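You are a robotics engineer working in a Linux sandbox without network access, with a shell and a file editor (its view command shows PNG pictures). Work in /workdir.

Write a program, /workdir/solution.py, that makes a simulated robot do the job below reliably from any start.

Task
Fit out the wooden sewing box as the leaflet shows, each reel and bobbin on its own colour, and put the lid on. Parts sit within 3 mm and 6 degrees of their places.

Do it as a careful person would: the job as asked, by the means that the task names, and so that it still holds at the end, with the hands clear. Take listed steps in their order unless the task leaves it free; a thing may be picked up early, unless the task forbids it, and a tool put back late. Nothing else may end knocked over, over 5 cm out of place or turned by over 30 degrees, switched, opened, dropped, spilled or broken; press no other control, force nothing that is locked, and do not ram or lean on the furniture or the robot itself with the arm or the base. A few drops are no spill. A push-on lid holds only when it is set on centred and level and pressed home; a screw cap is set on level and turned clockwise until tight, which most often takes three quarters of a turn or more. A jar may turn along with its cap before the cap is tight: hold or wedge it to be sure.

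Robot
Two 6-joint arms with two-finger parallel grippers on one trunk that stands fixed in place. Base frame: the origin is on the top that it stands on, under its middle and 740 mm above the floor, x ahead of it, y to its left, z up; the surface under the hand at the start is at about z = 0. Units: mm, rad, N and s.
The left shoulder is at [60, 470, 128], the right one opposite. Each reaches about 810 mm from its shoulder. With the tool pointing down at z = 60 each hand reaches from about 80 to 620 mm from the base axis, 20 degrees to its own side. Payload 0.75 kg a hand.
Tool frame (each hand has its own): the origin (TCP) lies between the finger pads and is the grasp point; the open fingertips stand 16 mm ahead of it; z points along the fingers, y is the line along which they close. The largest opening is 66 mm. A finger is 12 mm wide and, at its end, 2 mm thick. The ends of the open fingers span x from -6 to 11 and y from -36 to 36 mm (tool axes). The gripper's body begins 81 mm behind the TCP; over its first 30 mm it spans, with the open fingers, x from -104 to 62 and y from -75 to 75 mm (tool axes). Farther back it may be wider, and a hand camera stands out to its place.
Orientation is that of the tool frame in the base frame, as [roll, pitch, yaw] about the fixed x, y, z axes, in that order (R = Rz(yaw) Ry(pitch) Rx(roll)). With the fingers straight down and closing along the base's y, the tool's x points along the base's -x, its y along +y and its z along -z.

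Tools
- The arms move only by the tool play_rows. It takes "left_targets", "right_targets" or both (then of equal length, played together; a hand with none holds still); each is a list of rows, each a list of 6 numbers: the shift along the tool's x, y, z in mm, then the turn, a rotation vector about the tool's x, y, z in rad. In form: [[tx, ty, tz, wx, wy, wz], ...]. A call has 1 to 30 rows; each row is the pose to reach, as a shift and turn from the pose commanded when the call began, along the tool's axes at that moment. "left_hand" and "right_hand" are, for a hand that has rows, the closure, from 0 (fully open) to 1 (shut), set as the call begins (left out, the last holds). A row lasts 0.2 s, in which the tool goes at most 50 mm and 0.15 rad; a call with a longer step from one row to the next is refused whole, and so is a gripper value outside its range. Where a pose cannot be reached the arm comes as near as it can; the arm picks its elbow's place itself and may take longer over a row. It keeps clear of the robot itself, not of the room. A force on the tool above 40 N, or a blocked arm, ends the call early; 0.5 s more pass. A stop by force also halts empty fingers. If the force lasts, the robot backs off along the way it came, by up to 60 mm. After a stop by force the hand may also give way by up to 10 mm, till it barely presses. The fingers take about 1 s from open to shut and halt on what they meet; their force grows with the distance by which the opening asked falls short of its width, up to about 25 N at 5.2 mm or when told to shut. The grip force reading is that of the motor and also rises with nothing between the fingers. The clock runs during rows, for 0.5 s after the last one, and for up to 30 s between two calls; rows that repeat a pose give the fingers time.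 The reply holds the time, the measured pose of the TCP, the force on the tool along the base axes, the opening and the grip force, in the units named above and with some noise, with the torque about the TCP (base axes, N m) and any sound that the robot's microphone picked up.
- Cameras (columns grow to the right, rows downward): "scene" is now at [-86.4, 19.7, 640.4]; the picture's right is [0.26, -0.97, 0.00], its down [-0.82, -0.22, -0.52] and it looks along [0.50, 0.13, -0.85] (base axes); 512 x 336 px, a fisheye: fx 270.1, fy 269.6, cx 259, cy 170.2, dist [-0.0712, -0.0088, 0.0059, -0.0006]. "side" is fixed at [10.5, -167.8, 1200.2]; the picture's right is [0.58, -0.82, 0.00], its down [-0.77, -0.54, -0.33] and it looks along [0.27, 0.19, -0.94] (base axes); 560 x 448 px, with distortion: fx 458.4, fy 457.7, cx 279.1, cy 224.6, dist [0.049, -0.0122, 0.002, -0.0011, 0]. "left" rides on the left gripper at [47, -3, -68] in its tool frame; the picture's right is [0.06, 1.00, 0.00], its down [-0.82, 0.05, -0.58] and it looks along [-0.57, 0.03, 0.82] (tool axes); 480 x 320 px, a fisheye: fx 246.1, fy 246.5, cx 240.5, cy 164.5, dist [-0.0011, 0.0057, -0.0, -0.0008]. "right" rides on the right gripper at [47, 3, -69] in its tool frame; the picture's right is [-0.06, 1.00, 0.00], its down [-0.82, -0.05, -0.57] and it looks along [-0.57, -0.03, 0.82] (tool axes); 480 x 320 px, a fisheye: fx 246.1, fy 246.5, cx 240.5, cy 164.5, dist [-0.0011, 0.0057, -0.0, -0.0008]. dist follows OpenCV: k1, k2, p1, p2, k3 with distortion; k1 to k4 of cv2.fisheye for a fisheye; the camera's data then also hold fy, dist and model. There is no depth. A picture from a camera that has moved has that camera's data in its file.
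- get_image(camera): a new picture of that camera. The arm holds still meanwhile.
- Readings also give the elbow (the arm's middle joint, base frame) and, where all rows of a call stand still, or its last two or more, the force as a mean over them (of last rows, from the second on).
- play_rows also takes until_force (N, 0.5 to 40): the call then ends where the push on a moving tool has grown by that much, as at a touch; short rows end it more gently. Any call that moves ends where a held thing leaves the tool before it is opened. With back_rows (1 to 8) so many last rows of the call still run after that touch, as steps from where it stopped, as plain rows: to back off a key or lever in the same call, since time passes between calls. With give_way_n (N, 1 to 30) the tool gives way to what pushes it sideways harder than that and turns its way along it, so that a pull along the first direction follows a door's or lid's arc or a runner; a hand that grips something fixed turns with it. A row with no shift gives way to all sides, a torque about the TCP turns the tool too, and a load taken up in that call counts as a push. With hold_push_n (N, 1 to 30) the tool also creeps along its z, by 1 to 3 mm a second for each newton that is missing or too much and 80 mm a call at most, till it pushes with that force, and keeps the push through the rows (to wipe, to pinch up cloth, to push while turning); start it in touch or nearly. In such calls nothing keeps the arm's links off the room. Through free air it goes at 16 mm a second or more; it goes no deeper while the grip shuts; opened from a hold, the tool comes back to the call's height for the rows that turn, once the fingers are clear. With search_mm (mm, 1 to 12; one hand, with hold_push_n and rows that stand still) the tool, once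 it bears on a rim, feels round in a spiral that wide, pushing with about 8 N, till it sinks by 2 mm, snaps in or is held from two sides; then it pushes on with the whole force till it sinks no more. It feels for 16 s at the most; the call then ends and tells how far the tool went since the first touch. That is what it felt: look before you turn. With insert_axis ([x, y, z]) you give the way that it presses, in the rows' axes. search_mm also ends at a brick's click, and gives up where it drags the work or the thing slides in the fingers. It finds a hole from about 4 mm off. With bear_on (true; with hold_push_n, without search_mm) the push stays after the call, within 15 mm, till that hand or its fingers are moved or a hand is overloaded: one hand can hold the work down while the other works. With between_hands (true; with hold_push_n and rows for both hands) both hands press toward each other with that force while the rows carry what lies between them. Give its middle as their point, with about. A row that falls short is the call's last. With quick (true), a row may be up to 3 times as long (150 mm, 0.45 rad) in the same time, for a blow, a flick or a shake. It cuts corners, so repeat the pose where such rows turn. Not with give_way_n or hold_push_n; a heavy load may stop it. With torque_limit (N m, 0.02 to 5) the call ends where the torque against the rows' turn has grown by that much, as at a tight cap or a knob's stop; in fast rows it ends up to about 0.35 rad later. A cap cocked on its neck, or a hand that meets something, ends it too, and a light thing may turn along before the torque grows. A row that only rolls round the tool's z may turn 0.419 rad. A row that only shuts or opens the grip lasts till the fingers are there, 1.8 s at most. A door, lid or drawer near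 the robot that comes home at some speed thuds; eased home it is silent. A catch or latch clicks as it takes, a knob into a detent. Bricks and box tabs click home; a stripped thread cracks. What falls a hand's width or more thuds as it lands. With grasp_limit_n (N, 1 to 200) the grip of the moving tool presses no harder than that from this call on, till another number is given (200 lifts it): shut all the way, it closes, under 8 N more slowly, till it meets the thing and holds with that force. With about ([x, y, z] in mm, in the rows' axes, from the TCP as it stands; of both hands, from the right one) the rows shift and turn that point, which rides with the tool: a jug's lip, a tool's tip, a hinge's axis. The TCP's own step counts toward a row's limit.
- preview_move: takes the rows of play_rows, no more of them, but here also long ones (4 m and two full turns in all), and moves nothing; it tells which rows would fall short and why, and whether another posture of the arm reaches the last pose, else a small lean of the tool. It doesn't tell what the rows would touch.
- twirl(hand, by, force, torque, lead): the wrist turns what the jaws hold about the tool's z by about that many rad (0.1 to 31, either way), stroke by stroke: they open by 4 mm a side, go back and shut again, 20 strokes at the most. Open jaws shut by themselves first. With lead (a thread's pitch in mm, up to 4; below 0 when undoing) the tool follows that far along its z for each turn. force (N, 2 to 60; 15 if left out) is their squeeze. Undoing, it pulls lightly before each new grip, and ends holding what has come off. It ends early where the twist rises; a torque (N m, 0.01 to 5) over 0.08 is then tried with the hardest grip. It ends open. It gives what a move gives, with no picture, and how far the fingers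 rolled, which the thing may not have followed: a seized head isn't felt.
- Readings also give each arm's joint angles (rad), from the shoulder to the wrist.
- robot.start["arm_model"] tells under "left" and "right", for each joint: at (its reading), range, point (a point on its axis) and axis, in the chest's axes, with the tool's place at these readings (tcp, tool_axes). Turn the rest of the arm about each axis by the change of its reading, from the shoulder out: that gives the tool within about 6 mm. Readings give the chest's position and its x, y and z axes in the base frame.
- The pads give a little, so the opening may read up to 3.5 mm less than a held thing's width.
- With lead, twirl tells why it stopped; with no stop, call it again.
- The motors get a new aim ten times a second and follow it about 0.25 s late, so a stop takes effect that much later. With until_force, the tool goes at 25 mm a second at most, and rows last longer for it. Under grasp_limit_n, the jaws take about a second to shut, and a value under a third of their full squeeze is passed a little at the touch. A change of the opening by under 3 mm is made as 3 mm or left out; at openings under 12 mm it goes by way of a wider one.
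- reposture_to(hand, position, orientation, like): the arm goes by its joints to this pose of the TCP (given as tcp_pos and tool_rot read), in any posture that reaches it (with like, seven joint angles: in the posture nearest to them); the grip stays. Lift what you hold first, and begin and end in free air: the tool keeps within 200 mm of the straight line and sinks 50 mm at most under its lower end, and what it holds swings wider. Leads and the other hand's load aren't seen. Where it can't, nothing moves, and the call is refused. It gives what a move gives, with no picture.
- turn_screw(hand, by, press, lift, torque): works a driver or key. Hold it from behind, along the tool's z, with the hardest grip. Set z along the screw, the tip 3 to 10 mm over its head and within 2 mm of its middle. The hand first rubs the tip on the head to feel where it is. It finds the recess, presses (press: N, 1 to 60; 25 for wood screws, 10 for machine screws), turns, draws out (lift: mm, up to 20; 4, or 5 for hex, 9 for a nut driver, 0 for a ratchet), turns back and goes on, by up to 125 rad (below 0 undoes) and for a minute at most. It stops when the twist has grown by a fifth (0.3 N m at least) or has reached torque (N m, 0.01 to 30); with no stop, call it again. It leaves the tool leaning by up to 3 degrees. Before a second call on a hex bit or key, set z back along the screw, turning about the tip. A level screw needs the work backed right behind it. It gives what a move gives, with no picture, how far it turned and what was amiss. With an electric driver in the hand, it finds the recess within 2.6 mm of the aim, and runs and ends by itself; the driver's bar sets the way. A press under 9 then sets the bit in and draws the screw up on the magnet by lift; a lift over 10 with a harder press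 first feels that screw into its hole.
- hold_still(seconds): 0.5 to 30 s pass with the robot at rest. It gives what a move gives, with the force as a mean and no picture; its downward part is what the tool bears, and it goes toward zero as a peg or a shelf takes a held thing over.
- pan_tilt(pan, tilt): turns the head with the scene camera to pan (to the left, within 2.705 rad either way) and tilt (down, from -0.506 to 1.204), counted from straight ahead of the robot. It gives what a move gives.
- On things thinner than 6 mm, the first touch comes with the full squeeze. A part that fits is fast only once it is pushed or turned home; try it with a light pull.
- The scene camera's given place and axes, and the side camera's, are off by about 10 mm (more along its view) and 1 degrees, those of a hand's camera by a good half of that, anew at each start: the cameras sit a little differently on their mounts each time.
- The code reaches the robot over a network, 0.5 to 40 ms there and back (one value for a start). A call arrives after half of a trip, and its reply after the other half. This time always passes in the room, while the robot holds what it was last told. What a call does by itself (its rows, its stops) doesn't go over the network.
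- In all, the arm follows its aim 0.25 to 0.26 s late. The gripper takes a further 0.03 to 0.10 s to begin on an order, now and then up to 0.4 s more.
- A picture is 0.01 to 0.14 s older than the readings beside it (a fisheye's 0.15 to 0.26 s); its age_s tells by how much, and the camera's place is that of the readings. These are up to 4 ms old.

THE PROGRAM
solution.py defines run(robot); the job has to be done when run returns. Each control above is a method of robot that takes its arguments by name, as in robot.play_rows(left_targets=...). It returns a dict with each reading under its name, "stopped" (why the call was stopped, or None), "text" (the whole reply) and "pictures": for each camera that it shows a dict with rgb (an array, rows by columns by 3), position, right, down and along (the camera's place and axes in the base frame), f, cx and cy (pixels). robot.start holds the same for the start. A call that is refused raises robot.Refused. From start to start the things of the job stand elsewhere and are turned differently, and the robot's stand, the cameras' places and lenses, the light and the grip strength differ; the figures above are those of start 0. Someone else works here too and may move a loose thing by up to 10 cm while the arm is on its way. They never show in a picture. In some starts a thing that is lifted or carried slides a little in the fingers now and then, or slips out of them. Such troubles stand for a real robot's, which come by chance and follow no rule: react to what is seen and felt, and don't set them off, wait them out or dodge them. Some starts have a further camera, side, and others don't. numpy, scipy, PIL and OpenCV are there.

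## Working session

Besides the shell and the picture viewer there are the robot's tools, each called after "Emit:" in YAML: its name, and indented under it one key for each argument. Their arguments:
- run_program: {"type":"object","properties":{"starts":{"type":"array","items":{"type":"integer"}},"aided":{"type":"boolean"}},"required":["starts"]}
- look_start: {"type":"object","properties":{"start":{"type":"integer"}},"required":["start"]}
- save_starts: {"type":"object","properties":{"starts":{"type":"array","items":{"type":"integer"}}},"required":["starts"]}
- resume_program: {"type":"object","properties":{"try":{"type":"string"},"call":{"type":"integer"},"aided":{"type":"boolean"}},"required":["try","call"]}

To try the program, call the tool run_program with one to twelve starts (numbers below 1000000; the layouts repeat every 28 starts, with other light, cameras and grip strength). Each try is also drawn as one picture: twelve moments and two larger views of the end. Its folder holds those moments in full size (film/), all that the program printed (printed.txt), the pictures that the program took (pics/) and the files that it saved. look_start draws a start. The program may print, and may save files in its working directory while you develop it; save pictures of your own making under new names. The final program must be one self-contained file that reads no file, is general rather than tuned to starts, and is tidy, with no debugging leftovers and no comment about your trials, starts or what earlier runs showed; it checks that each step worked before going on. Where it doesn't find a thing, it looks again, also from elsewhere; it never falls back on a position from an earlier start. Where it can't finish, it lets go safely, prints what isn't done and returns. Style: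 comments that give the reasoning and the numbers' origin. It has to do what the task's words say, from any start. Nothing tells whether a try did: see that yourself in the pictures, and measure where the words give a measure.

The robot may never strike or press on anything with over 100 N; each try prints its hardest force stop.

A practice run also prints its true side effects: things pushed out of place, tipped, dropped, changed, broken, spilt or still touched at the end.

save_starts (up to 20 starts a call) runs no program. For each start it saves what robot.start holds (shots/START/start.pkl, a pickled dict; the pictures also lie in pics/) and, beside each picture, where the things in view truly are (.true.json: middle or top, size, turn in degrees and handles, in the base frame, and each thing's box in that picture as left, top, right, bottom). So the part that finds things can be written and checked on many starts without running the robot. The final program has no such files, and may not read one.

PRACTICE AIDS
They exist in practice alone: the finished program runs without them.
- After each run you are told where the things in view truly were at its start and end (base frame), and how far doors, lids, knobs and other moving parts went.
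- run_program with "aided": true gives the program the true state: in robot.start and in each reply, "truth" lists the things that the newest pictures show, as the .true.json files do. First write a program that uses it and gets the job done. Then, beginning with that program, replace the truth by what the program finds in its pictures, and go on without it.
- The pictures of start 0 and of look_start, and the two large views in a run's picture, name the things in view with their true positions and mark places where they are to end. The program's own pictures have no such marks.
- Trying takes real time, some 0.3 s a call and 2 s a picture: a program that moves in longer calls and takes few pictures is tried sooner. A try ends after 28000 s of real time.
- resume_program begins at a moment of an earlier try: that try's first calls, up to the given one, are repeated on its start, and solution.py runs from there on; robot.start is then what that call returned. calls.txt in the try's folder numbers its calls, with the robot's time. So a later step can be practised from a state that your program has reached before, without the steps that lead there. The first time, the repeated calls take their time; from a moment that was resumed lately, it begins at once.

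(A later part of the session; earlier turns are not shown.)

```bash
cd /workdir; cat src/f_arm.py src/g_box.py src/g_match.py
```

```text
# ----------------------------------------------------------------------------------------------
# Calibration: where the hands truly are
# ----------------------------------------------------------------------------------------------
class Rig:
    """A Kalman filter over what the readings don't tell, fed by pictures of the fingers and the box.

    For each arm: six joint offsets, the error of the camera's mount, a shift of the base; then the
    box's x, y and heading. The first spreads are those that the task gives for these errors."""
    FIRST = {"left": 0, "right": 15}

    def __init__(self):
        arm = [0.015] * 3 + [0.035] * 3 + [4.0] * 3 + [0.008] * 3 + [1.5] * 3
        self.x, self.P = np.zeros(33), np.diag(np.square(arm + arm + [1.0, 1.0, 1.0]))

    def share_of(self, side, x=None):
        return (self.x if x is None else x)[self.FIRST[side]:][:15]

    def tool(self, side, q, x=None):
        x = self.share_of(side, x)
        return shifted(chain(side, q + x[:6])[0], x[12:])

    def joints(self, side, T):
        """The readings at which the tool is truly at T (one pose or many)."""
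        x, T = self.share_of(side), T.copy()
        T[..., :3, 3] -= x[12:]
        return joints_for(side, T) - x[:6]

    def mount(self, side, x=None):
        x = self.share_of(side, x)
        return CAMERA[side] @ pose(x[6:9], rot(x[9:12]))

    def camera(self, side, q, x=None):
        return self.tool(side, q, x) @ self.mount(side, x)

    def box(self, x=None):
        x = self.x if x is None else x
        return flat_pose(x[30], x[31], 0, x[32])

    def put_box(self, T, spread):
        self.x[30:], self.P[30:], self.P[:, 30:] = (*T[:2, 3], heading(T)), 0, 0
        self.loosen_box(spread)

    def loosen_box(self, spread):
        """The box may have slid by this many mm, at its middle or at its ends."""
        self.P[30:, 30:] += np.diag(np.square([spread, spread, spread / 140]))

    def slope(self, misfit, x):
        base = misfit(x)
        return base, np.stack([(misfit(x + d) - base) / 1e-5 for d in np.eye(33) * 1e-5], 1)

    def surprise(self, misfit, noise):
        r, J = self.slope(misfit, self.x)
        return r @ np.linalg.solve(J @ self.P @ J.T + noise, r)

    def learn(self, misfit, noise):
        """Take in that misfit(x) is zero within the covariance noise."""
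        x = self.x
        for _ in range(2):
            r, J = self.slope(misfit, x)
            gain = self.P @ J.T @ np.linalg.inv(J @ self.P @ J.T + noise)
            x = self.x - gain @ (r + J @ (self.x - x))
        keep = np.eye(33) - gain @ J
        self.x, self.P = x, keep @ self.P @ keep.T + gain @ noise @ gain.T


# ----------------------------------------------------------------------------------------------
# One arm
# ----------------------------------------------------------------------------------------------
FULL_OPENING = 66.0
# A finger's corners in the tool's axes, y counted outward from its pad: the blade, then the knuckle.
BLADE = np.array([(8.5, 0, 16.5), (-1.7, 0, 16.5), (8.5, 2, 16.5), (-1.7, 2, 16.5),
                  (-26, 6.8, -50), (19, 5.5, -36), (19, 25.5, -36), (-24, 28, -45)])
KNUCKLE = np.array([(x, y, z) for x, z in ((17, -31), (23, -38), (25, -48), (19, -70), (-26, -70), (-26, -50))
                    for y in (6, 30)])


class Trouble(Exception):
    """A step did not go as planned."""


class Arm:
    def __init__(self, robot, rig, side):
        self.robot, self.rig, self.side = robot, rig, side
        self.tweak = np.eye(4)
        # What the hand holds, and that thing's pose in the tool's axes: now, and as first measured.
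        self.held, self.hold, self.first_hold = None, np.eye(4), np.eye(4)
        self.read(robot.start)
        self.aim = self.q.copy()
        self.way, self.rested = np.zeros(6), 3

    def read(self, reply):
        side = self.side
        self.q = np.array(reply[side + "_joint angles"])[JOINTS] * SENSE[side]
        self.width, self.force = reply[side + "_grip_width"], np.array(reply[side + "_force"])

    @property
    def tool(self):
        return self.tweak @ self.rig.tool(self.side, self.q)

    def joints(self, T):
        return self.rig.joints(self.side, inv(self.tweak) @ T)

    def lag(self, q, way):
        """How far the joints stay off their aim after moving forward (way 1) or back (way -1)."""
        # In mrad, from the readings. The shoulder's sag and friction grow as the elbow swings out.
        out = ELBOW_OUT * np.cos(q[1]) + UPPER_ARM * np.sin(q[1])
        middle = np.array([0.5, 14 + 0.05 * out, 6.5, 0, 0.5, 0.5])
        half = np.array([2.4, 15.5 + 0.019 * out, 7.3, 2.6, 4.2, 2.6])
        return (middle - half * way) / 1000

    def sync(self):
        """Give the arm an aim outright: rows count from the last aim, which a stop leaves unknown."""
        self.aim = self.q - self.lag(self.q, 0)
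        T = chain(self.side, self.aim)[0]
        self.read(self.robot.reposture_to(
            hand=self.side, position=T[:3, 3].tolist(),
            orientation=Rotation.from_matrix(T[:3, :3]).as_euler("xyz").tolist(),
            like=np.insert(self.aim * SENSE[self.side], 2, 0).tolist()))

    def play(self, aims, **options):
        """Aim the joints at each of these angles in turn, a row each."""
        for i in range(0, len(aims), 30):
            part, back = aims[i:i + 30], inv(chain(self.side, self.aim)[0])
            rows = [gap(back @ chain(self.side, q)[0], np.eye(4)).tolist() for q in part]
            reply = self.robot.play_rows(**{self.side + "_targets": rows}, **options)
            self.read(reply)
            # A picture is up to 0.26 s old and the arm 0.25 s late: three still rows make up for that.
            same = [np.array_equal(q, part[-1]) for q in [self.aim, *part]]
            self.aim, self.rested = part[-1], sum(same) - 1 + (self.rested if all(same) else 0)
            if reply["stopped"] or "out of reach" in reply["text"]:
                self.sync()
                raise Trouble(reply["stopped"] or "the arm was held back")

    def follow(self, path, speed, rest=0, bias=0.0, **options):
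        """Go through closely spaced joint angles, at most speed mm a row, leading each joint by its lag."""
        path = np.array(path)
        if not np.isfinite(path).all():
            raise Trouble("the pose is out of reach")
        poses = [chain(self.side, q)[0] for q in path]
        steps = np.array([gap(b, a) for a, b in zip(poses, poses[1:])])
        cost = np.r_[0, np.cumsum(np.maximum(norm(steps[:, :3], axis=1) / speed, norm(steps[:, 3:], axis=1) / 0.12))]
        at = np.linspace(0, cost[-1], int(cost[-1]) + 2)
        path = np.stack([np.interp(at, cost, path[:, j]) for j in range(6)], 1)
        aims = [self.aim]
        for before, q in zip(path, path[1:]):
            moves = np.abs(q - before) > 3e-4
            self.way = np.where(moves, np.sign(q - before), self.way)
            aim = q - self.lag(q, self.way) - bias
            d = gap(chain(self.side, aim)[0], chain(self.side, aims[-1])[0])
            n = int(max(norm(d[:3]) / 46, norm(d[3:]) / 0.14)) + 1
            aims += list(np.linspace(aims[-1], aim, n + 1)[1:])
        self.play(aims[1:] + aims[-1:] * rest, **options)

    def line(self, T, speed=30, rest=0, **options):
        """Go straight to T. What the joints now lag by more than expected, they are taken to keep."""
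        here = self.tool
        d = gap(T, here)
        n = int(max(norm(d[:3]) / 10, norm(d[3:]) / 0.05)) + 2
        path = self.joints(np.array([step(here, d * k) for k in np.linspace(0, 1, n)]))
        bias = np.clip(self.q - self.aim - self.lag(self.q, self.way), -0.004, 0.004)
        self.follow(path, speed, rest, bias / 2, **options)

    def nudge(self, d, rest=1):
        """Turn the joints by a little; one that goes back first has to take up its friction."""
        way = np.where(np.abs(d) > 3e-4, np.sign(d), self.way)
        aim = self.aim + d * (np.abs(d) > 3e-4) + 0.8 * (self.lag(self.q, self.way) - self.lag(self.q, way))
        self.way = way
        self.play([aim] * (1 + rest))

    def settle(self, frame, goal, within, half_length=0.0):
        """Bring a frame that rides with the tool over the goal, and a long thing in line with it.

        The waist and the elbow do it, as they take the finest steps, and the last joint for the turn."""
        rows, joints = ([0, 1, 5], [0, 2, 5]) if half_length else ([0, 1], [0, 2])
        for _ in range(5):
            here = self.tool @ frame
            miss, d = gap(goal, here), np.zeros(6)
            if max(norm(miss[:2]), abs(miss[5]) * half_length) < within:
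                break
            d[joints] = np.linalg.solve(jacobian(self.side, self.q, here[:3, 3])[np.ix_(rows, joints)], miss[rows])
            self.nudge(d * (np.abs(d) > within / np.array([900, 900, 900, 900, 900, 300])))

    def dip(self, frame, depth):
        """Lower a frame by turning the shoulder alone: no other joint then adds an error."""
        start = (self.tool @ frame)[:3, 3]
        rate = jacobian(self.side, self.q, start)[2, 1]
        self.nudge(np.eye(6)[1] * depth / 2 / -rate, rest=0)
        for _ in range(2):
            left = depth - start[2] + (self.tool @ frame)[2, 3]
            if left > 1:
                self.nudge(np.eye(6)[1] * min(left, 6) / -rate)

    def lower(self, T):
        """Go down to T in stages, so that it presses with 15 N at most if something is in the way."""
        start = self.tool
        d = gap(T, start)
        n = int(norm(d[:3]) / 14) + 1
        for k in range(1, n + 1):
            self.line(step(start, d * k / n), 8, rest=1)
            if self.tool[2, 3] > start[2, 3] + d[2] * k / n + 6:
                break

    def reaches(self, T):
        """Whether the robot would let the tool go straight to T: it keeps the arm off its own parts."""
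        row = gap(inv(chain(self.side, self.aim)[0]) @ chain(self.side, self.joints(T))[0], np.eye(4))
        return "short by" not in self.robot.preview_move(**{self.side + "_targets": [row.tolist()]})["text"]

    def opened(self, width):
        """The argument that sets the fingers' opening in a move."""
        return {self.side + "_hand": float(np.clip(1 - width / FULL_OPENING, 0, 1))}

    def grip(self, width):
        self.play([self.aim], **self.opened(width))

    def fingers(self, points):
        """Points given for one finger, on both, in the tool's axes."""
        return [(points + (0, self.width / 2, 0)) * (1, k, 1) for k in (-1, 1)]

    def look(self):
        """A picture from the hand's camera, with the fingers masked out."""
        if self.rested < 3:
            self.play([self.aim] * (3 - self.rested))
        view = View(self.robot.get_image(camera=self.side)["pictures"][self.side])
        view.q = joints_for(self.side, view.T @ inv(CAMERA[self.side]))
        view.side, view.T = self.side, self.tweak @ self.rig.camera(self.side, view.q)
        hidden = np.zeros((view.h, view.w), np.uint8)
        for corners in self.fingers(BLADE) + self.fingers(KNUCKLE):
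            P = (corners[:, None, None] + np.linspace(0, 1, 5)[:, None] * (corners - corners[:, None])[:, :, None])
            uv = view.pixels(apply(inv(self.rig.mount(self.side)), P.reshape(-1, 3)))
            cv2.fillConvexPoly(hidden, cv2.convexHull(np.round(uv).astype(np.int32)), 1)
        view.lens, view.free = view.free, view.free & (cv2.dilate(hidden, np.ones((3, 3))) == 0)
        return view

    def learn_mount(self, view):
        """Find the camera's place on the hand from the two long edges of each finger's outline."""
        P, D, change = [], [], []
        for a, b, inward in (((-1.9, 0.05, 16), (-12.85, 3.1, -14), -1), ((8.4, 2.1, 16), (14.3, 15.5, -14), 1)):
            ends = self.fingers(np.array([a, b], float))
            for k, (a, b) in zip((-1, 1), ends):
                P.append(a + np.outer(np.linspace(0.05, 0.9, 25), b - a))
                D.append(np.tile(unit(b - a), (25, 1)))
                change.append(np.tile(k * inward * (tone(TABLE) - tone(BLACK)), (25, 1)))
        own = copy.copy(view)
        own.T, own.free = self.rig.mount(self.side), view.lens
        edges = Edges(own, np.vstack(P), np.vstack(D), np.vstack(change))
        begins = [edges.slid(pose(own.T[:3, 2] * depth), 27) for depth in (-8, 0, 8)]
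        fit = max((Fit(lambda T: [edges], np.eye(4), information(5, 0.008), (10, 6, 4, 2), T) for T in begins),
                  key=lambda f: f.share)
        if fit.share > 0.8:
            seen = inv(own.T) @ fit.T
            self.rig.learn(lambda x: gap(self.rig.mount(self.side, x) @ seen, np.eye(4)),
                           np.linalg.inv(fit.info + information(50, 0.1)) + np.linalg.inv(information(0.3, 0.001)))
        return fit


def see_box(rig, arm, view, others=(), slide=0):
    """Fit the box to a hand camera's picture and calibrate by it. Returns the fit, or None if it isn't there."""
    view.T, guess = rig.camera(arm.side, view.q), rig.box()
    seen = inv(view.T) @ guess

    def misfit(x):
        return gap(rig.camera(arm.side, view.q, x) @ seen, rig.box(x))

    # What the calibration can't explain: 0.3 mm and 1 mrad at the camera.
    lever = np.eye(6)
    lever[:3, 3:] = -skew(guess[:3, 3] - view.T[:3, 3])
    play = lever @ np.linalg.inv(information(0.3, 0.001)) @ lever.T
    J = rig.slope(misfit, rig.x)[1]
    prior = np.linalg.inv(J @ rig.P @ J.T + play + np.linalg.inv(information((3, 3, 0.1), (1e-4, 1e-4, 0.02))))
    begin = guess
    if slide:
        edges = visible_edges(view, BOX, guess, others, 5)
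        begin = edges.slid(guess, slide, np.linspace(-0.075, 0.075, 11)) if len(edges) > 50 else guess
    fit = Fit(lambda T: [visible_edges(view, BOX, T, others)], guess, prior, (10, 6, 3, 2) if slide else (4, 2), begin)
    if fit.count < 150 or fit.share < 0.55:
        return None
    seen, noise = inv(view.T) @ fit.T, np.linalg.inv(fit.info + information(50, 0.2)) + play
    rig.loosen_box(0.1)
    fit.surprise = rig.surprise(misfit, noise)
    if fit.surprise > 25:
        rig.loosen_box(10)
    rig.learn(misfit, noise)
    view.box_seen = seen
    anchor(rig, arm, view)
    return fit


def anchor(rig, arm, view):
    """Near the box, the picture tells better where the hand is than the calibration does."""
    if view.box_seen is not None:
        view.T = rig.box() @ inv(view.box_seen)
        arm.tweak = view.T @ inv(rig.camera(arm.side, view.q))


# ----------------------------------------------------------------------------------------------
# Searching a picture for a shape
# ----------------------------------------------------------------------------------------------
def level_grid(centre, half, grain):
    """Points of a level square round centre, grain mm apart: half of them to each side."""
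    x, y = np.mgrid[-half:half + 1, -half:half + 1] * float(grain)
    return np.stack([x, y, 0 * x], -1) + centre


def extent(group):
    """The middle and the level radius of a group [(shape, pose), ...], and the height of its top."""
    corners = np.array([(i, j, k) for i in (-1, 1) for j in (-1, 1) for k in (-1, 1)])
    P = np.vstack([apply(T, s[:3] + corners * (s[3:6] + s[6] * np.array([1, 1, 0])))
                   for shape, T in group for s in np.array(shape.solids)])
    middle = (P.min(0) + P.max(0)) / 2
    return middle, norm((P - middle)[:, :2], axis=1).max(), P[:, 2].max()


def explain(view, scene):
    """Draw a scene as the view should show it, at half size, and keep the tones that it leaves unexplained."""
    uv = np.stack(np.mgrid[0.5:view.h:2, 0.5:view.w:2][::-1], -1)
    shown = view.sees(uv, 0)
    colour, view.behind = np.tile(np.float32(TABLE), (*shown.shape, 1)), np.full(shown.shape, -2)
    _, colour[shown], view.behind[shown] = cast(scene, view.T[:3, 3], view.rays(uv[shown]) @ view.T[:3, :3].T)
    view.drawn = tone(cv2.resize(cv2.GaussianBlur(colour, (0, 0), 0.5), (view.w, view.h))).astype(np.float32)
    rest = tone(view.smooth).astype(np.float32) - view.drawn
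    # The bare table, where there is some within reach, tells the brightness and the colour cast.
    P = view.on_level(uv, 0)
    bare = (view.behind == -1) & (P[..., 0] > 0) & (P[..., 0] < 680) & (np.abs(P[..., 1] - 30) < 520)
    view.rest = (rest - np.median(rest[::2, ::2][bare if bare.sum() > 500 else shown], axis=0)) * view.free[..., None]


def match(view, group, poses, reach, grain, others=()):
    """Slide drawings of a group of shapes, in poses at about one place, over what is unexplained in the view.

    Both are laid on a level through the group's middle, where a shift of the thing is one of its picture.
    Returns the best correlation and pose within reach mm for each, the best first."""
    scenes = [[(shape, T @ place) for shape, place in group] for T in poses]
    eye, found, play = view.T[:3, 3], [], int(reach / grain)
    middle, radius, top = extent(sum(scenes, []))
    slant = norm((middle - eye)[:2]) / max(eye[2] - top, 30)
    half = int((radius + min(slant * (top - middle[2]), radius)) / grain) + 3
    size, rays = (2 * half + 1,) * 2, unit(level_grid(middle, half, grain).reshape(-1, 3) - eye)
    far, backdrop, _ = cast(others, eye, rays)
    uv = view.project(level_grid(middle, half + play, grain))
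    seen = view.sample(uv, view.rest) * view.sees(uv)[..., None].astype(np.float32)
    layers = [np.ascontiguousarray(a) for a in (*seen.transpose(2, 0, 1), (seen ** 2).sum(2))]
    for T, scene in zip(poses, scenes):
        near, colour, which = cast(scene, eye, rays)
        own = ((which >= 0) & (near < far)).reshape(size)
        if own.sum() < 20:
            continue
        drawn = (tone(colour) - tone(backdrop)).reshape(*size, 3) * own[..., None]
        drawn = cv2.GaussianBlur(drawn.astype(np.float32), (0, 0), 0.7)
        # The thing and a seam of three points round it count; what lies farther off may be anything.
        mask = cv2.dilate(own.astype(np.float32), cv2.getStructuringElement(cv2.MORPH_ELLIPSE, (7, 7)))
        drawn = (drawn - drawn[mask > 0].mean(0)) * mask[..., None]
        sums = [cv2.matchTemplate(a, mask, cv2.TM_CCORR) for a in layers]
        spread, own_spread = sums[3] - (sums[0] ** 2 + sums[1] ** 2 + sums[2] ** 2) / mask.sum(), (drawn ** 2).sum()
        # A picture with less than 0.7 of the drawing's contrast is not made up for.
        score = cv2.matchTemplate(seen, drawn, cv2.TM_CCORR) / np.sqrt(own_spread * np.maximum(spread, own_spread / 2))
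        i, j = np.unravel_index(score.argmax(), score.shape)
        found.append((score[i, j], shifted(T, np.array([i - play, j - play, 0]) * grain)))
    return sorted(found, key=lambda f: -f[0])


def turned_about(T, turns):
    return [step(T, np.r_[0, 0, 0, 0, 0, turn]) for turn in turns]


def find_wall(view, axis, scene):
    """Where the bright table ends at a dark wall, ahead (axis 0) or to the left (axis 1); or None."""
    across, along = np.arange(480.0, 900, 3), np.arange(-500.0 if axis == 0 else 0, 700, 10)
    P = np.zeros((len(along), len(across), 3))
    P[..., axis], P[..., 1 - axis] = across, along[:, None]
    uv = view.project(P)
    light, shown = np.log(view.sample(uv).sum(2) + 30), view.sees(uv)
    shown &= (cast(scene, view.T[:3, 3], unit(P.reshape(-1, 3) - view.T[:3, 3]))[2] < 0).reshape(shown.shape)
    both = shown[:, :-6] & shown[:, 6:]
    fall = (np.clip(light[:, :-6] - light[:, 6:], -0.4, 0.4) * both).sum(0) / np.maximum(both.sum(0), 20)
    fall = np.convolve(fall, np.ones(5) / 5, "same")
    return across[fall.argmax() + 3] if fall.max() > 0.15 else None
```

```bash
cd /workdir; cat src/h_room.py src/i_plan.py
```

```text
# ----------------------------------------------------------------------------------------------
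# What stands in the room, and how near to it a pose takes the arm
# ----------------------------------------------------------------------------------------------
def hand_balls(opening):
    """Balls (x, y, z, radius) that cover the hand; those of the body hold 10 mm to spare."""
    balls = []
    for h in (0, 4, 9, 14, 20, 27, 34, 42, 50, 62, 75):
        k = min(h, 50)
        for x in np.linspace(-1.7 - 0.365 * k, 8.5 + 0.2 * k + 0.3 * (h - k), 3 + k // 12):
            for y in (0.1 * k, 2 + 0.45 * k):
                balls += [(x, sign * (opening / 2 + y), 16.5 - h, 0) for sign in (-1, 1)]
    balls += [(x, y, -98, 27) for x in (-12, 12) for y in (-58, -29, 0, 29, 58)]
    balls += [(46, 0, -82, 30), (-76, -12, -122, 42), (-76, 12, -122, 42), (-35, 0, -130, 45), (0, 0, -145, 50)]
    return np.array(balls, float)


def link_balls(side, T, q):
    """Balls that cover the wrist, the forearm and the upper arm for each pose T with joints q."""
    out, high = ELBOW_OUT * np.cos(q[:, 1]) + UPPER_ARM * np.sin(q[:, 1]), UPPER_ARM * np.cos(q[:, 1])
    elbow = SHOULDER[side] + np.c_[out * np.cos(q[:, 0]), out * np.sin(q[:, 0]), high - ELBOW_OUT * np.sin(q[:, 1])]
    wrist = T[:, :3, 3] - HAND * T[:, :3, 2]
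    centres = [wrist + k * (elbow - wrist) for k in (0, 0.25, 0.5, 0.75, 1)] + [(elbow + SHOULDER[side]) / 2]
    return np.stack(centres, 1), np.full(6, 50.0)


def arm_figure(side, T, q, opening):
    """An arm with its tool at T as a shape, for the other arm to see and to keep clear of."""
    s, sizes = Shape(), [((-30, 30), (-76, 76), (-118, -80)), ((20, 64), (-20, 20), (-110, -62)),
                         ((-105, 45), (-35, 35), (-165, -92)), ((-35, 35), (-35, 35), (-235, -160))]
    for low, high in ((0, 10), (10, 22), (22, 36), (36, 50), (50, 90)):
        h = min(high, 55)
        sizes += [((-2 - 0.365 * h, 9 + 0.2 * h), sorted((k * opening / 2, k * (opening / 2 + 2 + 0.45 * h))),
                   (17 - high, 17 - low)) for k in (-1, 1)]
    for size in sizes:
        s.block(*size, BLACK, 1, False).solid(*size)
    for x, y, z in apply(inv(T), link_balls(side, T[None], q[None])[0][0]):
        s.post(x, y, (z - 40, z + 40), 40)
    return s, T


def outline_balls(part):
    """Points round the underside and the top of a part."""
    if part.round:
        a = np.arange(8) * np.pi / 4
        ring = part.width / 2 * np.c_[np.cos(a), np.sin(a)]
    else:
        x, y = part.solids[0][3:5]
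        ring = np.array([(i, j) for i in np.linspace(-x, x, 13) for j in np.linspace(-y, y, 2 + int(y / 15))])
    return np.array([(*p, z, 0) for p in ring for z in (0, 2 * part.solids[0][5])])


def clearances(shape, T, P, radii):
    """For each set of balls in P (sets x balls x 3), its distance from each solid of a shape, up to 30 mm."""
    S, Q = np.array(shape.solids), apply(inv(T), np.nan_to_num(P))
    half = S[:, 3:6] + S[:, 6:] * (1, 1, 0)
    reach = radii[:, None] + 30
    sets, balls = np.nonzero(((Q > (S[:, :3] - half).min(0) - reach) & (Q < (S[:, :3] + half).max(0) + reach)).all(2))
    result = np.full((len(P), len(S)), 30.0)
    if len(sets):
        x, y, z = (np.abs(Q[sets, balls, k:k + 1] - S[:, k]).astype(np.float32) - S[:, k + 3].astype(np.float32)
                   for k in range(3))
        level = np.hypot(np.maximum(x, 0), np.maximum(y, 0)) + np.minimum(np.maximum(x, y), 0) - S[:, 6].astype(np.float32)
        d = np.hypot(np.maximum(level, 0), np.maximum(z, 0)) + np.minimum(np.maximum(level, z), 0)
        which, first = np.unique(sets, return_index=True)
        result[which] = np.minimum(np.minimum.reduceat(d - radii[balls, None], first), 30)
    return result


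class Room:
    def __init__(self, rig):
        self.rig, self.kit = rig, kit()
        self.box, self.rack = Thing("box", BOX), Thing("rack", RACK)
        self.board, self.leaflet = Thing("board", BOARD), Thing("leaflet", LEAFLET)
        self.walls, self.refused = {}, []
        # The table, and the mast of the robot's head, which leans back from its foot.
        self.ground = Shape().solid((-900, 900), (-900, 900), (-100, 0))
        self.ground.post(10, 0, (0, 130), 52).post(-20, 0, (0, 700), 45)
        self.feet = Shape().turned(10, 0, [(52, 0), (52, 30), (30, 30), (30, 300), (0, 300)], BLACK, 1)
        for x, y, _ in SHOULDER.values():
            self.feet.post(x, y, (0, 8), 102).post(x, y, (0, 75), 67).post(x, y, (0, 190), 62)
            self.feet.turned(x, y, [(102, 0), (102, 8), (67, 8), (62, 190), (0, 190)], BLACK, 1)

    def things(self, but=()):
        """All things whose places are known; what sits in the box goes with it."""
        self.box.T = self.rig.box()
        for thing in self.kit:
            if thing.seated:
                thing.T = self.box.T @ thing.seat
        return [t for t in (self.box, self.rack, self.board, self.leaflet, *self.walls.values(), *self.kit)
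                if t.T is not None and t not in but]

    def scene(self, but=()):
        return [(t.shape, t.T) for t in self.things(but)]

    def distances(self, P, radii, but=(), more=()):
        scene = [(self.ground, np.eye(4)), *self.scene(but), *more]
        return np.hstack([clearances(shape, T, P, radii) for shape, T in scene])

    def hand_distances(self, side, T, q, balls, but=(), more=()):
        """The distance from every solid for each pose T of a hand covered by these balls."""
        P = T[:, None, :3, 3] + np.einsum("nij,bj->nbi", T[:, :3, :3], balls[:, :3])
        links, radii = link_balls(side, T, q)
        return np.c_[self.distances(np.concatenate([P, links], 1), np.r_[balls[:, 3], radii], but, more),
                     clearances(self.feet, np.eye(4), P, balls[:, 3])]


# ----------------------------------------------------------------------------------------------
# Choosing a grasp
# ----------------------------------------------------------------------------------------------
# The point between the pads that takes a part: the blades' middle, 7.5 mm from their tips.
PAD = np.array([3.0, 0.0, 9.0])
# A carried part's underside passes 12 mm over the box's rim.
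CARRY_LEVEL = RIM + 12
TILTS = np.array([0, 8, -8, 16, -16, 24, -24, 32, -32, 40, -40, 46, -46, 52]) * DEG


def opening_to_take(part):
    return min(part.width + 15, FULL_OPENING)


def opening_to_leave(part):
    return part.width + 4


def above(T, thing_T):
    """The tool's pose T, raised till the part that it holds at thing_T can be carried."""
    return T + np.outer([0, 0, 1, 0], [0, 0, 0, 1]) * max(CARRY_LEVEL - thing_T[2, 3], 25)


def grasps(part, holds=None, tilts=TILTS, shallow=False):
    """Poses of the tool on a part [grasp, alike, 4, 4] and their costs.

    Poses that are alike differ by a turn of the part that makes no difference to it.
    A shallow grasp, 4 mm nearer to the tips, keeps them off the table under a lying part."""
    if part.round:
        spins = [np.arange(24) * np.pi / 12]
    else:
        spins = [(a, a + np.pi) for a in (np.arange(12) * np.pi / 12 if part is LID else (0,))]
    poses, costs = [], []
    for rank, (x, z) in enumerate(holds or part.holds):
        for tilt in tilts:
            R = pointing(0, tilt)
            G = pose((x, 0, z) - R @ (PAD + 4 * UP * shallow), R)
            poses += [[flat_pose(0, 0, 0, a) @ G for a in alike] for alike in spins]
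            # The camera measures a held part best from a little to the side.
            costs += [12 * (tilt - 3 * DEG) ** 2 * (2 if tilt < 0 else 1) + (abs(x) / 25 if x else rank)] * len(spins)
    return np.array(poses), np.array(costs)


def squared(part, T):
    """A round part's pose, spun so that its y axis is level: pads that close along y are level then."""
    if not part.round or lean(T) < 0.05:
        return T
    y = unit(np.cross(UP, T[:3, 2]))
    return pose(T[:3, 3], np.stack([np.cross(y, T[:3, 2]), y, T[:3, 2]], 1))


def pose_costs(room, side, tools, thing, thing_T, opening, more=()):
    """What speaks against each of many tool poses at a part; infinite where the arm can't work so."""
    T = tools.reshape(-1, 4, 4)
    q = room.rig.joints(side, T)
    spare = np.minimum(slack(side, q), slack(side, room.rig.joints(side, above(T, thing_T))))
    for refused_side, refused in room.refused:
        alike = (norm(T[:, :3, 3] - refused[:3, 3], axis=1) < 20) & (norm(T[:, :3, :3] - refused[:3, :3], axis=(1, 2)) < 0.4)
        spare[alike & (side == refused_side)] = -1
    cost, ok = np.full(len(T), np.inf), np.flatnonzero(spare > 0.02)
    if len(ok):
        d = room.hand_distances(side, T[ok], q[ok], hand_balls(opening), [thing], more)
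        cost[ok] = (np.maximum(7 - d, 0) ** 2).sum(1) / 5 + np.maximum(20 - d, 0).sum(1) / 100
        cost[ok] += 150 * np.maximum(0.2 - spare[ok], 0) ** 2 + 0.05 * q[ok, 5] ** 2
        cost[ok[d.min(1) < 0.5]] = np.inf
    return cost.reshape(tools.shape[:-2])


class Plan:
    """Take a thing with the tool at take (in the thing's axes), and bring it to goal with the tool at leave.

    There it is fitted in its "seat", set on the "table", or passed to the other "hand"."""

    def __init__(self, cost, side, take, leave, goal, onto):
        self.cost, self.side, self.take, self.leave, self.goal, self.onto = cost, side, take, leave, goal, onto


def plans(room, thing, start, goals, onto, sides=("left", "right"), more=(), **kinds):
    """The ways to bring a thing from start to one of the goals in one grasp, the best first."""
    part, found, lying = thing.shape, [], lean(start) > 1
    G, base = grasps(part, shallow=lying and part.width < 25, **kinds)
    flip = pose((0, 0, part.height), rot((np.pi, 0, 0)))
    for side in sides:
        for turn in (np.eye(4), flip) if part.flips and lying else (np.eye(4),):
            take = pose_costs(room, side, start @ turn @ G, thing, start, opening_to_take(part), more)
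            ok = np.flatnonzero(np.isfinite(take.min(1)))
            for goal in goals if len(ok) else ():
                leave = pose_costs(room, side, goal @ G[ok], thing, goal, opening_to_leave(part))
                if onto == "seat":
                    leave += base[ok, None] + 40 * lean(goal) + 2 * (goal[2, 3] - thing.seat[2, 3] - part.drop)
                else:
                    leave += base[ok, None] / 4
                for i, row in zip(ok, leave):
                    k = take[i].argmin()
                    found += [Plan(take[i, k] + row[j], side, turn @ G[i, k], G[i, j], goal, onto)
                              for j in np.argsort(row)[:2] if np.isfinite(row[j])]
    return sorted(found, key=lambda p: p.cost)


def seat_goals(room, thing):
    """Where a thing may be let go in the box."""
    goals = [raised(room.rig.box() @ thing.seat, thing.shape.drop)]
    if thing.shape.width > 40:
        # A wide part leaves the fingers little room. If need be it is let go 4 mm higher, or leaning.
        goals += [raised(goals[0], 4) @ pose(R=rot(np.array(w) * 5 * DEG))
                  for w in ((0, 0, 0), (1, 1, 0), (1, -1, 0), (-1, 1, 0), (-1, -1, 0))]
    return goals


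def cheapest(options):
    return options[0].cost if options else np.inf


def free_spots(room, thing, sides, count):
    """Places on the table with room for the hand round them, which these arms reach at their ease."""
    spots = np.array([(x, y, 30.0) for x in range(140, 480, 20) for y in range(-320, 500, 20)])
    room_left = room.distances(spots[:, None], np.array([40.0]), [thing])[:, 1:].min(1)
    cost = np.where(room_left > thing.shape.width / 2 - 10, (30 - room_left) / 10, np.inf)
    for side in sides:
        cost += np.maximum(np.abs(norm((spots - SHOULDER[side])[:, :2], axis=1) - 390) - 70, 0) / 25
    chosen = []
    while len(chosen) < count and np.isfinite(cost.min()):
        chosen.append(spots[cost.argmin(), :2])
        cost[norm(spots[:, :2] - chosen[-1], axis=1) < 55] = np.inf
    return chosen


def by_table(room, thing, start, side, count=6):
    """The best first move for standing a round part on the table, from where this arm can seat it."""
    best, seat = None, seat_goals(room, thing)
    goals = [flat_pose(*p) for p in free_spots(room, thing, {side, "left" if start[1, 3] > 0 else "right"}, count)]
    firsts = plans(room, thing, start, goals, "table")
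    for goal in goals:
        first = next((p for p in firsts if p.goal is goal), None)
        if first and (best is None or first.cost < best.cost):
            first.cost += cheapest(plans(room, thing, goal, seat, "seat", [side])) + 6
            best = first if best is None or first.cost < best.cost else best
    return [best] if best and np.isfinite(best.cost) else []


def by_turning(room, thing, start):
    """The best move for laying a lying part down where, and pointing so that, it can be stood up."""
    part, side = thing.shape, "left" if start[1, 3] > -30 else "right"
    spots, goals = free_spots(room, thing, [side], 3), []
    for p in spots:
        for yaw in np.arange(8) * np.pi / 4:
            goal = flat_pose(*p, part.width / 2, yaw) @ pose((-part.height / 2, 0, 0), rot((0, np.pi / 2, 0)))
            goals.append((cheapest(plans(room, thing, goal, [flat_pose(*p)], "table", [side], tilts=TILTS[-5:])), goal))
    goals = [goal for cost, goal in sorted(goals, key=lambda g: g[0])[:6] if np.isfinite(cost)]
    return plans(room, thing, start, goals, "table", holds=[(0, part.height / 2)], tilts=np.r_[np.pi / 2 + TILTS, -np.pi / 2 + TILTS])


def by_hand(room, thing, start, side):
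    """The best first move for passing a divider in the air to the arm on this side."""
    part, giver, best = thing.shape, "left" if side == "right" else "right", None
    goals = [flat_pose(x, 0, CARRY_LEVEL + 20, np.pi / 2) for x in (260, 330, 400)]
    ends = [(k * (part.half_length - 22), part.holds[0][1]) for k in (-1, 1)]
    firsts = plans(room, thing, start, goals, "hand", [giver], holds=ends)
    # The giver has to lean well away toward its own side, to leave room for the taker.
    for first in sorted(firsts, key=lambda p: p.cost - 0.2 * abs(apply(p.goal @ p.leave, (0, 0, -100))[1]))[:14]:
        T = first.goal @ first.leave
        figure = arm_figure(giver, T, room.rig.joints(giver, T), opening_to_leave(part))
        first.cost += cheapest(plans(room, thing, first.goal, seat_goals(room, thing), "seat", [side], [figure]))
        best = first if best is None or first.cost < best.cost else best
    return [best] if best and np.isfinite(best.cost) else []


def next_move(room, thing):
    """The best next move that brings a thing toward its seat, or None."""
    part, start, seats = thing.shape, squared(thing.shape, thing.T), seat_goals(room, thing)
    options = plans(room, thing, start, seats, "seat")[:1] if lean(start) < 1 else []
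    G, base = grasps(part)
    ease = {side: min((pose_costs(room, side, seat @ G, thing, seat, opening_to_leave(part)).min(1) + base).min()
                      + 10 * (seat is not seats[0]) for seat in seats) for side in SHOULDER}
    for side in sorted(ease, key=ease.get):
        # A second grasp is a risk of its own: it pays only if it eases the seating by much.
        if ease[side] + 10 < cheapest(options) and part is not LID:
            options += by_table(room, thing, start, side) if part.round else by_hand(room, thing, start, side)
            options.sort(key=lambda p: p.cost)
    if not options and part.round and lean(start) > 1:
        options = by_turning(room, thing, start)
    return options[0] if options else None
```

```bash
cd /workdir; cat src/j_worker.py src/l_job.py
```

```text
# ----------------------------------------------------------------------------------------------
# Moving the hands about and measuring with their cameras
# ----------------------------------------------------------------------------------------------
PARK = {"left": pose((320, 420, 240), pointing()), "right": pose((320, -420, 240), pointing())}


def camera_pose(target, azimuth, slant, distance):
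    """The tool's pose for a look at target: toward azimuth, slant off the vertical, from that far.

    The camera looks 35 degrees off the fingers; the target comes 12 degrees off its axis, clear of them."""
    R = pointing(azimuth, slant - 23 * DEG)
    ray = np.array([np.cos(azimuth) * np.sin(slant), np.sin(azimuth) * np.sin(slant), -np.cos(slant)])
    return pose(target - ray * distance - R @ (47, 0, -68.5), R)


def bearing(side, point):
    return np.arctan2(point[1] - SHOULDER[side][1], point[0] - SHOULDER[side][0])


def spacing_for(shape):
    return 1.3 if getattr(shape, "round", False) else 2.5


def in_axes(R, info):
    """An information matrix for a thing's own axes R, along the room's axes."""
    R = np.kron(np.eye(2), R[:3, :3])
    return R @ info @ R.T


class Worker:
    def __init__(self, robot):
        self.robot, self.rig = robot, Rig()
        self.room = Room(self.rig)
        self.arms = {side: Arm(robot, self.rig, side) for side in SHOULDER}

    def other(self, arm):
        return self.arms["left" if arm.side == "right" else "right"]

    def figure(self, arm):
        return arm_figure(arm.side, arm.tool, arm.q, arm.width)

    def clearance(self, arm, T, q):
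        """The least distance of the arm and its load from anything, for each pose T with joints q."""
        balls = hand_balls(arm.width)
        if arm.held:
            load = outline_balls(arm.held.shape)
            balls = np.vstack([balls, np.c_[apply(arm.hold, load[:, :3]), load[:, 3]]])
        return self.room.hand_distances(arm.side, T, q, balls, [arm.held], [self.figure(self.other(arm))]).min(1)

    def route(self, arm, T):
        """The joints' way to T, arched as high as it takes to keep 8 mm from everything; or None."""
        end, s = self.rig.joints(arm.side, T), np.linspace(0, 1, 41)[:, None]
        low, high = np.minimum(RANGE[arm.side][0], arm.q), np.maximum(RANGE[arm.side][1], arm.q)
        arches = [(0, 0), (0.06, 0), (0, 0.12), (0.12, 0.12), (0.25, -0.15), (0, 0.35), (0.25, 0.3), (0.5, -0.35), (0.55, 0)]
        for steep in (1.5, 6):
            for shoulder, elbow in arches:
                arch = np.minimum(1, steep * np.sin(np.pi * s)) * (0, -shoulder, -elbow, 0, shoulder + elbow, 0)
                path = np.clip(arm.q + s * (end - arm.q) + arch, low, high)
                if np.isfinite(path).all():
                    tools = np.array([self.rig.tool(arm.side, q) for q in path])
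                    d = self.clearance(arm, tools, path)
                    gone = np.r_[0, np.cumsum(norm(np.diff(tools[:, :3, 3], axis=0), axis=1))]
                    # Where the way begins or ends closer than that, it only has to gain room from there.
                    if (d > np.minimum(8, np.minimum(d[0] + gone / 10, d[-1] + (gone[-1] - gone) / 10) - 1)).all():
                        return path
        return None

    def travel(self, arm, T, rest=3, **options):
        path = self.route(arm, T)
        if path is None:
            raise Trouble("there is no clear way for the " + arm.side + " arm")
        arm.tweak = np.eye(4)
        arm.follow(path, 42, rest, **options)
        self.carry(arm)

    def carry(self, arm):
        if arm.held:
            arm.held.T = arm.tool @ arm.hold

    def rise(self, arm, rest=0):
        """Lift the hand straight up, till it and its load are over the box's rim."""
        lowest = min(apply(arm.tool, PAD)[2] - 9, (arm.tool @ arm.hold)[2, 3] if arm.held else np.inf)
        lift = CARRY_LEVEL - lowest
        while lift > 3 and slack(arm.side, arm.joints(raised(arm.tool, lift))) < -0.02:
            lift -= 3
        if lift > 3:
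            arm.line(raised(arm.tool, lift), 25, rest)
        self.carry(arm)

    def park(self, arm):
        if norm(arm.tool[:3, 3] - PARK[arm.side][:3, 3]) > 40:
            self.rise(arm)
            self.travel(arm, PARK[arm.side], 0)

    def go_and_look(self, arm, poses, slide=0, opening=FULL_OPENING):
        """A picture from the first of these tool poses that the arm can get to, or None."""
        self.rise(arm)
        poses = np.array(poses)
        q = self.rig.joints(arm.side, poses)
        ok = np.flatnonzero(slack(arm.side, q) > 0.04)
        for i in ok[self.clearance(arm, poses[ok], q[ok]) > 18][:4] if len(ok) else ():
            try:
                self.travel(arm, poses[i], **arm.opened(opening))
                return self.look(arm, slide)
            except Trouble:
                continue
        return None

    def look(self, arm, slide=0):
        """A picture, placed by the box if enough of that is in it."""
        view = arm.look()
        self.carry(arm)
        view.others = [self.figure(self.other(arm))]
        view.box_fit = see_box(self.rig, arm, view, self.room.scene([self.room.box]) + view.others, slide)
        return view

    def fit(self, thing, views, guess, prior, reaches, begin=None):
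        others, shape = self.room.scene([thing]), thing.shape
        return Fit(lambda T: [visible_edges(v, shape, T, others + v.others, spacing_for(shape)) for v in views],
                   guess, prior, reaches, begin)

    def slid(self, thing, view, guess, reach):
        """The guess, slid across the picture by up to reach mm to where the thing's edges suit best."""
        edges = visible_edges(view, thing.shape, guess, self.room.scene([thing]) + view.others, spacing_for(thing.shape))
        pixels = min(reach * view.f / norm(guess[:3, 3] - view.T[:3, 3]), 30)
        return edges.slid(guess, round(pixels)) if len(edges) > 10 else guess

    def refit(self, thing, views, spread):
        """Measure a thing at rest anew, within some spread (mm) of where it was. Returns whether it is there."""
        tipped = 0.05 < lean(thing.T) < 1.4
        turn = (0.08, 0.08, 0.05) if tipped else (0.012, 0.012, 0.05) if lean(thing.T) < 1 else (0.04, 0.04, 0.15)
        prior = information((spread, spread, 2), turn)
        fits = [self.fit(thing, views, thing.T, prior, (4, 3, 2), begin)
                for begin in (thing.T, self.slid(thing, views[-1], thing.T, 1.5 * spread))]
        fit = max(fits, key=lambda f: f.share)
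        note("refit", thing.name, fit.count, fit.share, gap(fit.T, thing.T)[:3])
        if fit.count < 15 or fit.share < 0.35:
            return False
        thing.T = fit.T
        return True

    def measure_load(self, arm, helper=None, fresh=False):
        """Look at what the hand holds. Returns the pictures; the helper's shows a long thing from the side."""
        thing, eyes = arm.held, [arm, helper] if helper else [arm]
        views = [self.look(eye) for eye in eyes]
        for eye, view in zip(eyes, views):
            anchor(self.rig, eye, view)
        tool = views[0].T @ inv(self.rig.mount(arm.side))
        guess = tool @ arm.first_hold
        # The pads fix the thing along their y; along x and z, and about y, it can slip.
        close = information((1.5, 0.6, 1.5), (0.02, 0.02, 0.01)) if fresh else information((0.4, 0.3, 0.4), 0.006)
        kept = self.fit(thing, views, guess, in_axes(tool, close), (4, 3, 2))
        loose = in_axes(tool, information((4, 0.6, 4), (0.03, 0.12, 0.01)))
        begins = [guess, self.slid(thing, views[-1], guess, 8), raised(guess, -5)]
        moved = max((self.fit(thing, views, guess, loose, (8, 5, 3, 2), T) for T in begins), key=lambda f: f.share)
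        slipped = moved.share > kept.share + 0.12
        fit = moved if slipped else kept
        note("load", kept.count, kept.share, moved.share, gap(inv(tool) @ fit.T, arm.first_hold), "w", arm.width)
        if arm.width < thing.shape.width - 5 or arm.width < 1.2 or fit.share < 0.2:
            raise Trouble("the " + thing.name + " is no longer in the hand")
        arm.hold = inv(tool) @ fit.T
        if fresh or slipped or helper:
            arm.first_hold = arm.hold
        self.carry(arm)
        return views


# ----------------------------------------------------------------------------------------------
# The job
# ----------------------------------------------------------------------------------------------
# Where to aim, in mm off the seat, if a part doesn't go in: what the pictures say may be off a little.
PROBES = [(0, 0), (0, 0), (0.8, 0.8), (-0.8, -0.8), (0.8, -0.8), (-0.8, 0.8), (0, 0), (1.6, 0), (-1.6, 0), (0, 1.6), (0, -1.6)]


class Job(Finder):
    def approach(self, arm, thing, plan, more=()):
        """Bring the open hand over a thing and look again. Returns whether the plan still suits."""
        part, start = thing.shape, squared(thing.shape, thing.T)
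        target = start @ plan.take
        try:
            self.rise(arm)
            self.travel(arm, above(target, start), **arm.opened(opening_to_take(part)))
            if not arm.reaches(target):
                raise Trouble("the hand would come too near to the robot")
        except Trouble:
            self.room.refused.append((arm.side, target))
            raise
        thing.T = start
        view = self.look(arm)
        if not self.refit(thing, [view], 7):
            thing.T = None
            return False
        self.refresh(view, thing)
        before, now = (pose_costs(self.room, arm.side, T @ plan.take, thing, T, opening_to_take(part), more)
                       for T in (start, thing.T))
        return np.isfinite(now) and now < before + 6

    def grasp(self, arm, thing, plan):
        """Go down round the thing, shut the fingers, and check that they hold it."""
        part = thing.shape
        arm.line(raised(thing.T @ plan.take, 3), 20, 3)
        self.refit(thing, [self.look(arm)], 2)
        target = thing.T @ plan.take
        arm.line(target, 10, 1)
        arm.settle(np.eye(4), target, 1.0)
        off = gap(arm.tool, target)[:3]
        arm.grip(0)
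        note("grasp", off, arm.width)
        if not part.width - 4.5 < arm.width < part.width + 2 or arm.width < 1.2:
            self.let_go(arm, opening_to_take(part))
            raise Trouble("the fingers missed the " + thing.name)
        # The pads centre the thing. From here on its axes are those in which it will be left.
        hold = inv(arm.tool) @ thing.T
        hold[1, 3] -= (hold @ plan.take)[1, 3]
        arm.held, thing.seated = thing, False
        arm.hold = arm.first_hold = hold @ plan.take @ inv(plan.leave)

    def let_go(self, arm, opening):
        self.carry(arm)
        arm.grip(opening)
        arm.held = None
        self.rise(arm, 3)

    def post_helper(self, arm):
        """Bring the other hand's camera to where it sees the held thing from the side."""
        helper, T = self.other(arm), self.rig.box() @ arm.held.seat
        target, toward = T[:3, 3] * (1, 1, 0) + UP * 80, bearing(helper.side, T[:3, 3])
        options = [(3 * abs(np.cos(azimuth - heading(T))) ** 2 + abs(turn) / 2 + distance / 100 - 2 * slant, azimuth, slant, distance)
                   for turn in np.arange(-6, 7) * 0.25 for azimuth in [toward + turn]
                   for slant in np.array([50, 60, 68]) * DEG for distance in (230, 270, 320)]
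        helper.grip(FULL_OPENING)
        view = self.go_and_look(helper, [camera_pose(target, *option[1:]) for option in sorted(options)])
        return helper if view else None

    def height(self, arm, helper=None):
        """Measure the held thing against the box. Returns how far it is above its seat."""
        views = self.measure_load(arm, helper)
        if not any(view.box_fit for view in views):
            self.find_box_again(arm)
        off = inv(self.rig.box() @ arm.held.seat) @ arm.held.T
        note("off", off[:3, 3], rotvec(off) / DEG, [v.box_fit and (v.box_fit.count, round(v.box_fit.share, 2)) for v in views], arm.force)
        return off[2, 3]

    def insert(self, arm, goal):
        """Fit the held thing in its seat, ending at goal (in the seat's axes), and let go."""
        thing, part = arm.held, arm.held.shape
        (top, inside), end = part.entry, goal[2, 3]

        def at(height, aside=(0, 0)):
            return self.rig.box() @ thing.seat @ pose((*aside, height), goal[:3, :3])

        self.travel(arm, above(at(end) @ inv(arm.hold), at(end)))
        helper = None if part.round else self.post_helper(arm)
        self.height(arm, helper)
        for aside in PROBES:
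            arm.line(at(max(top, end) + 4, aside) @ inv(arm.hold), 15, 3)
            height = self.height(arm, helper)
            # The shoulder's arc leads inward, so the dip begins that much farther out.
            arc = jacobian(arm.side, arm.q, thing.T[:3, 3])[:, 1]
            drift = arc * (height - max((top + inside) / 2, end)) / -arc[2]
            arm.settle(arm.hold, step(at(0, aside), -drift), 0.4, part.half_length)
            arm.dip(arm.hold, height - max(inside - 4, end - (0.5 if end else 4)))
            height = self.height(arm, helper)
            if inside > height > end + 1.5:
                arm.lower(at(end - 0.5) @ inv(arm.hold))
                height = self.height(arm, helper)
                top, inside = (height, height - 4) if height > end + 3 else (top, inside)
            if height < (end + 3 if end + 3 < part.entry[1] else max(inside, end + 1)):
                return self.let_go(arm, opening_to_leave(part))
        raise Trouble("the " + thing.name + " would not go in")

    def set_down(self, arm, goal):
        """Stand or lay the held thing on the table; going 2 mm too low makes sure that it is down."""
        thing = arm.held
        self.travel(arm, above(goal @ inv(arm.hold), goal))
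        self.measure_load(arm)
        if not arm.reaches(goal @ inv(arm.hold)):
            raise Trouble("the hand would come too near to the robot")
        arm.line(raised(goal, 10) @ inv(arm.hold), 20, 1)
        arm.lower(raised(goal, -2) @ inv(arm.hold))
        self.let_go(arm, thing.shape.width + 12)
        thing.T = goal

    def hand_over(self, giver, goal):
        """Pass the held thing to the other hand. Returns that hand's plan."""
        thing, taker = giver.held, self.other(giver)
        self.travel(giver, goal @ inv(giver.hold))
        self.measure_load(giver)
        more = [self.figure(giver)]
        options = plans(self.room, thing, thing.T, seat_goals(self.room, thing), "seat", [taker.side], more)
        if not options or not self.approach(taker, thing, options[0], more):
            raise Trouble("the other hand can't take the " + thing.name)
        self.grasp(taker, thing, options[0])
        giver.grip(opening_to_take(thing.shape))
        giver.held = None
        giver.line(giver.tool @ pose((0, 0, -50)), 20)
        self.park(giver)
        return options[0]

    def move(self, thing, plan):
        """Carry out one plan."""
        arm = self.arms[plan.side]
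        box = self.rig.box()
        self.park(self.other(arm))
        if not self.approach(arm, thing, plan):
            return
        self.grasp(arm, thing, plan)
        self.rise(arm, 3)
        self.measure_load(arm, fresh=True)
        if plan.onto == "table":
            return self.set_down(arm, plan.goal)
        if plan.onto == "hand":
            plan, arm, box = self.hand_over(arm, plan.goal), self.other(arm), self.rig.box()
        goal = inv(box @ thing.seat) @ plan.goal
        self.insert(arm, goal if thing.shape.width > 40 else raised(np.eye(4), thing.shape.drop))
        thing.seated = True
        self.inspect(arm, thing)
```

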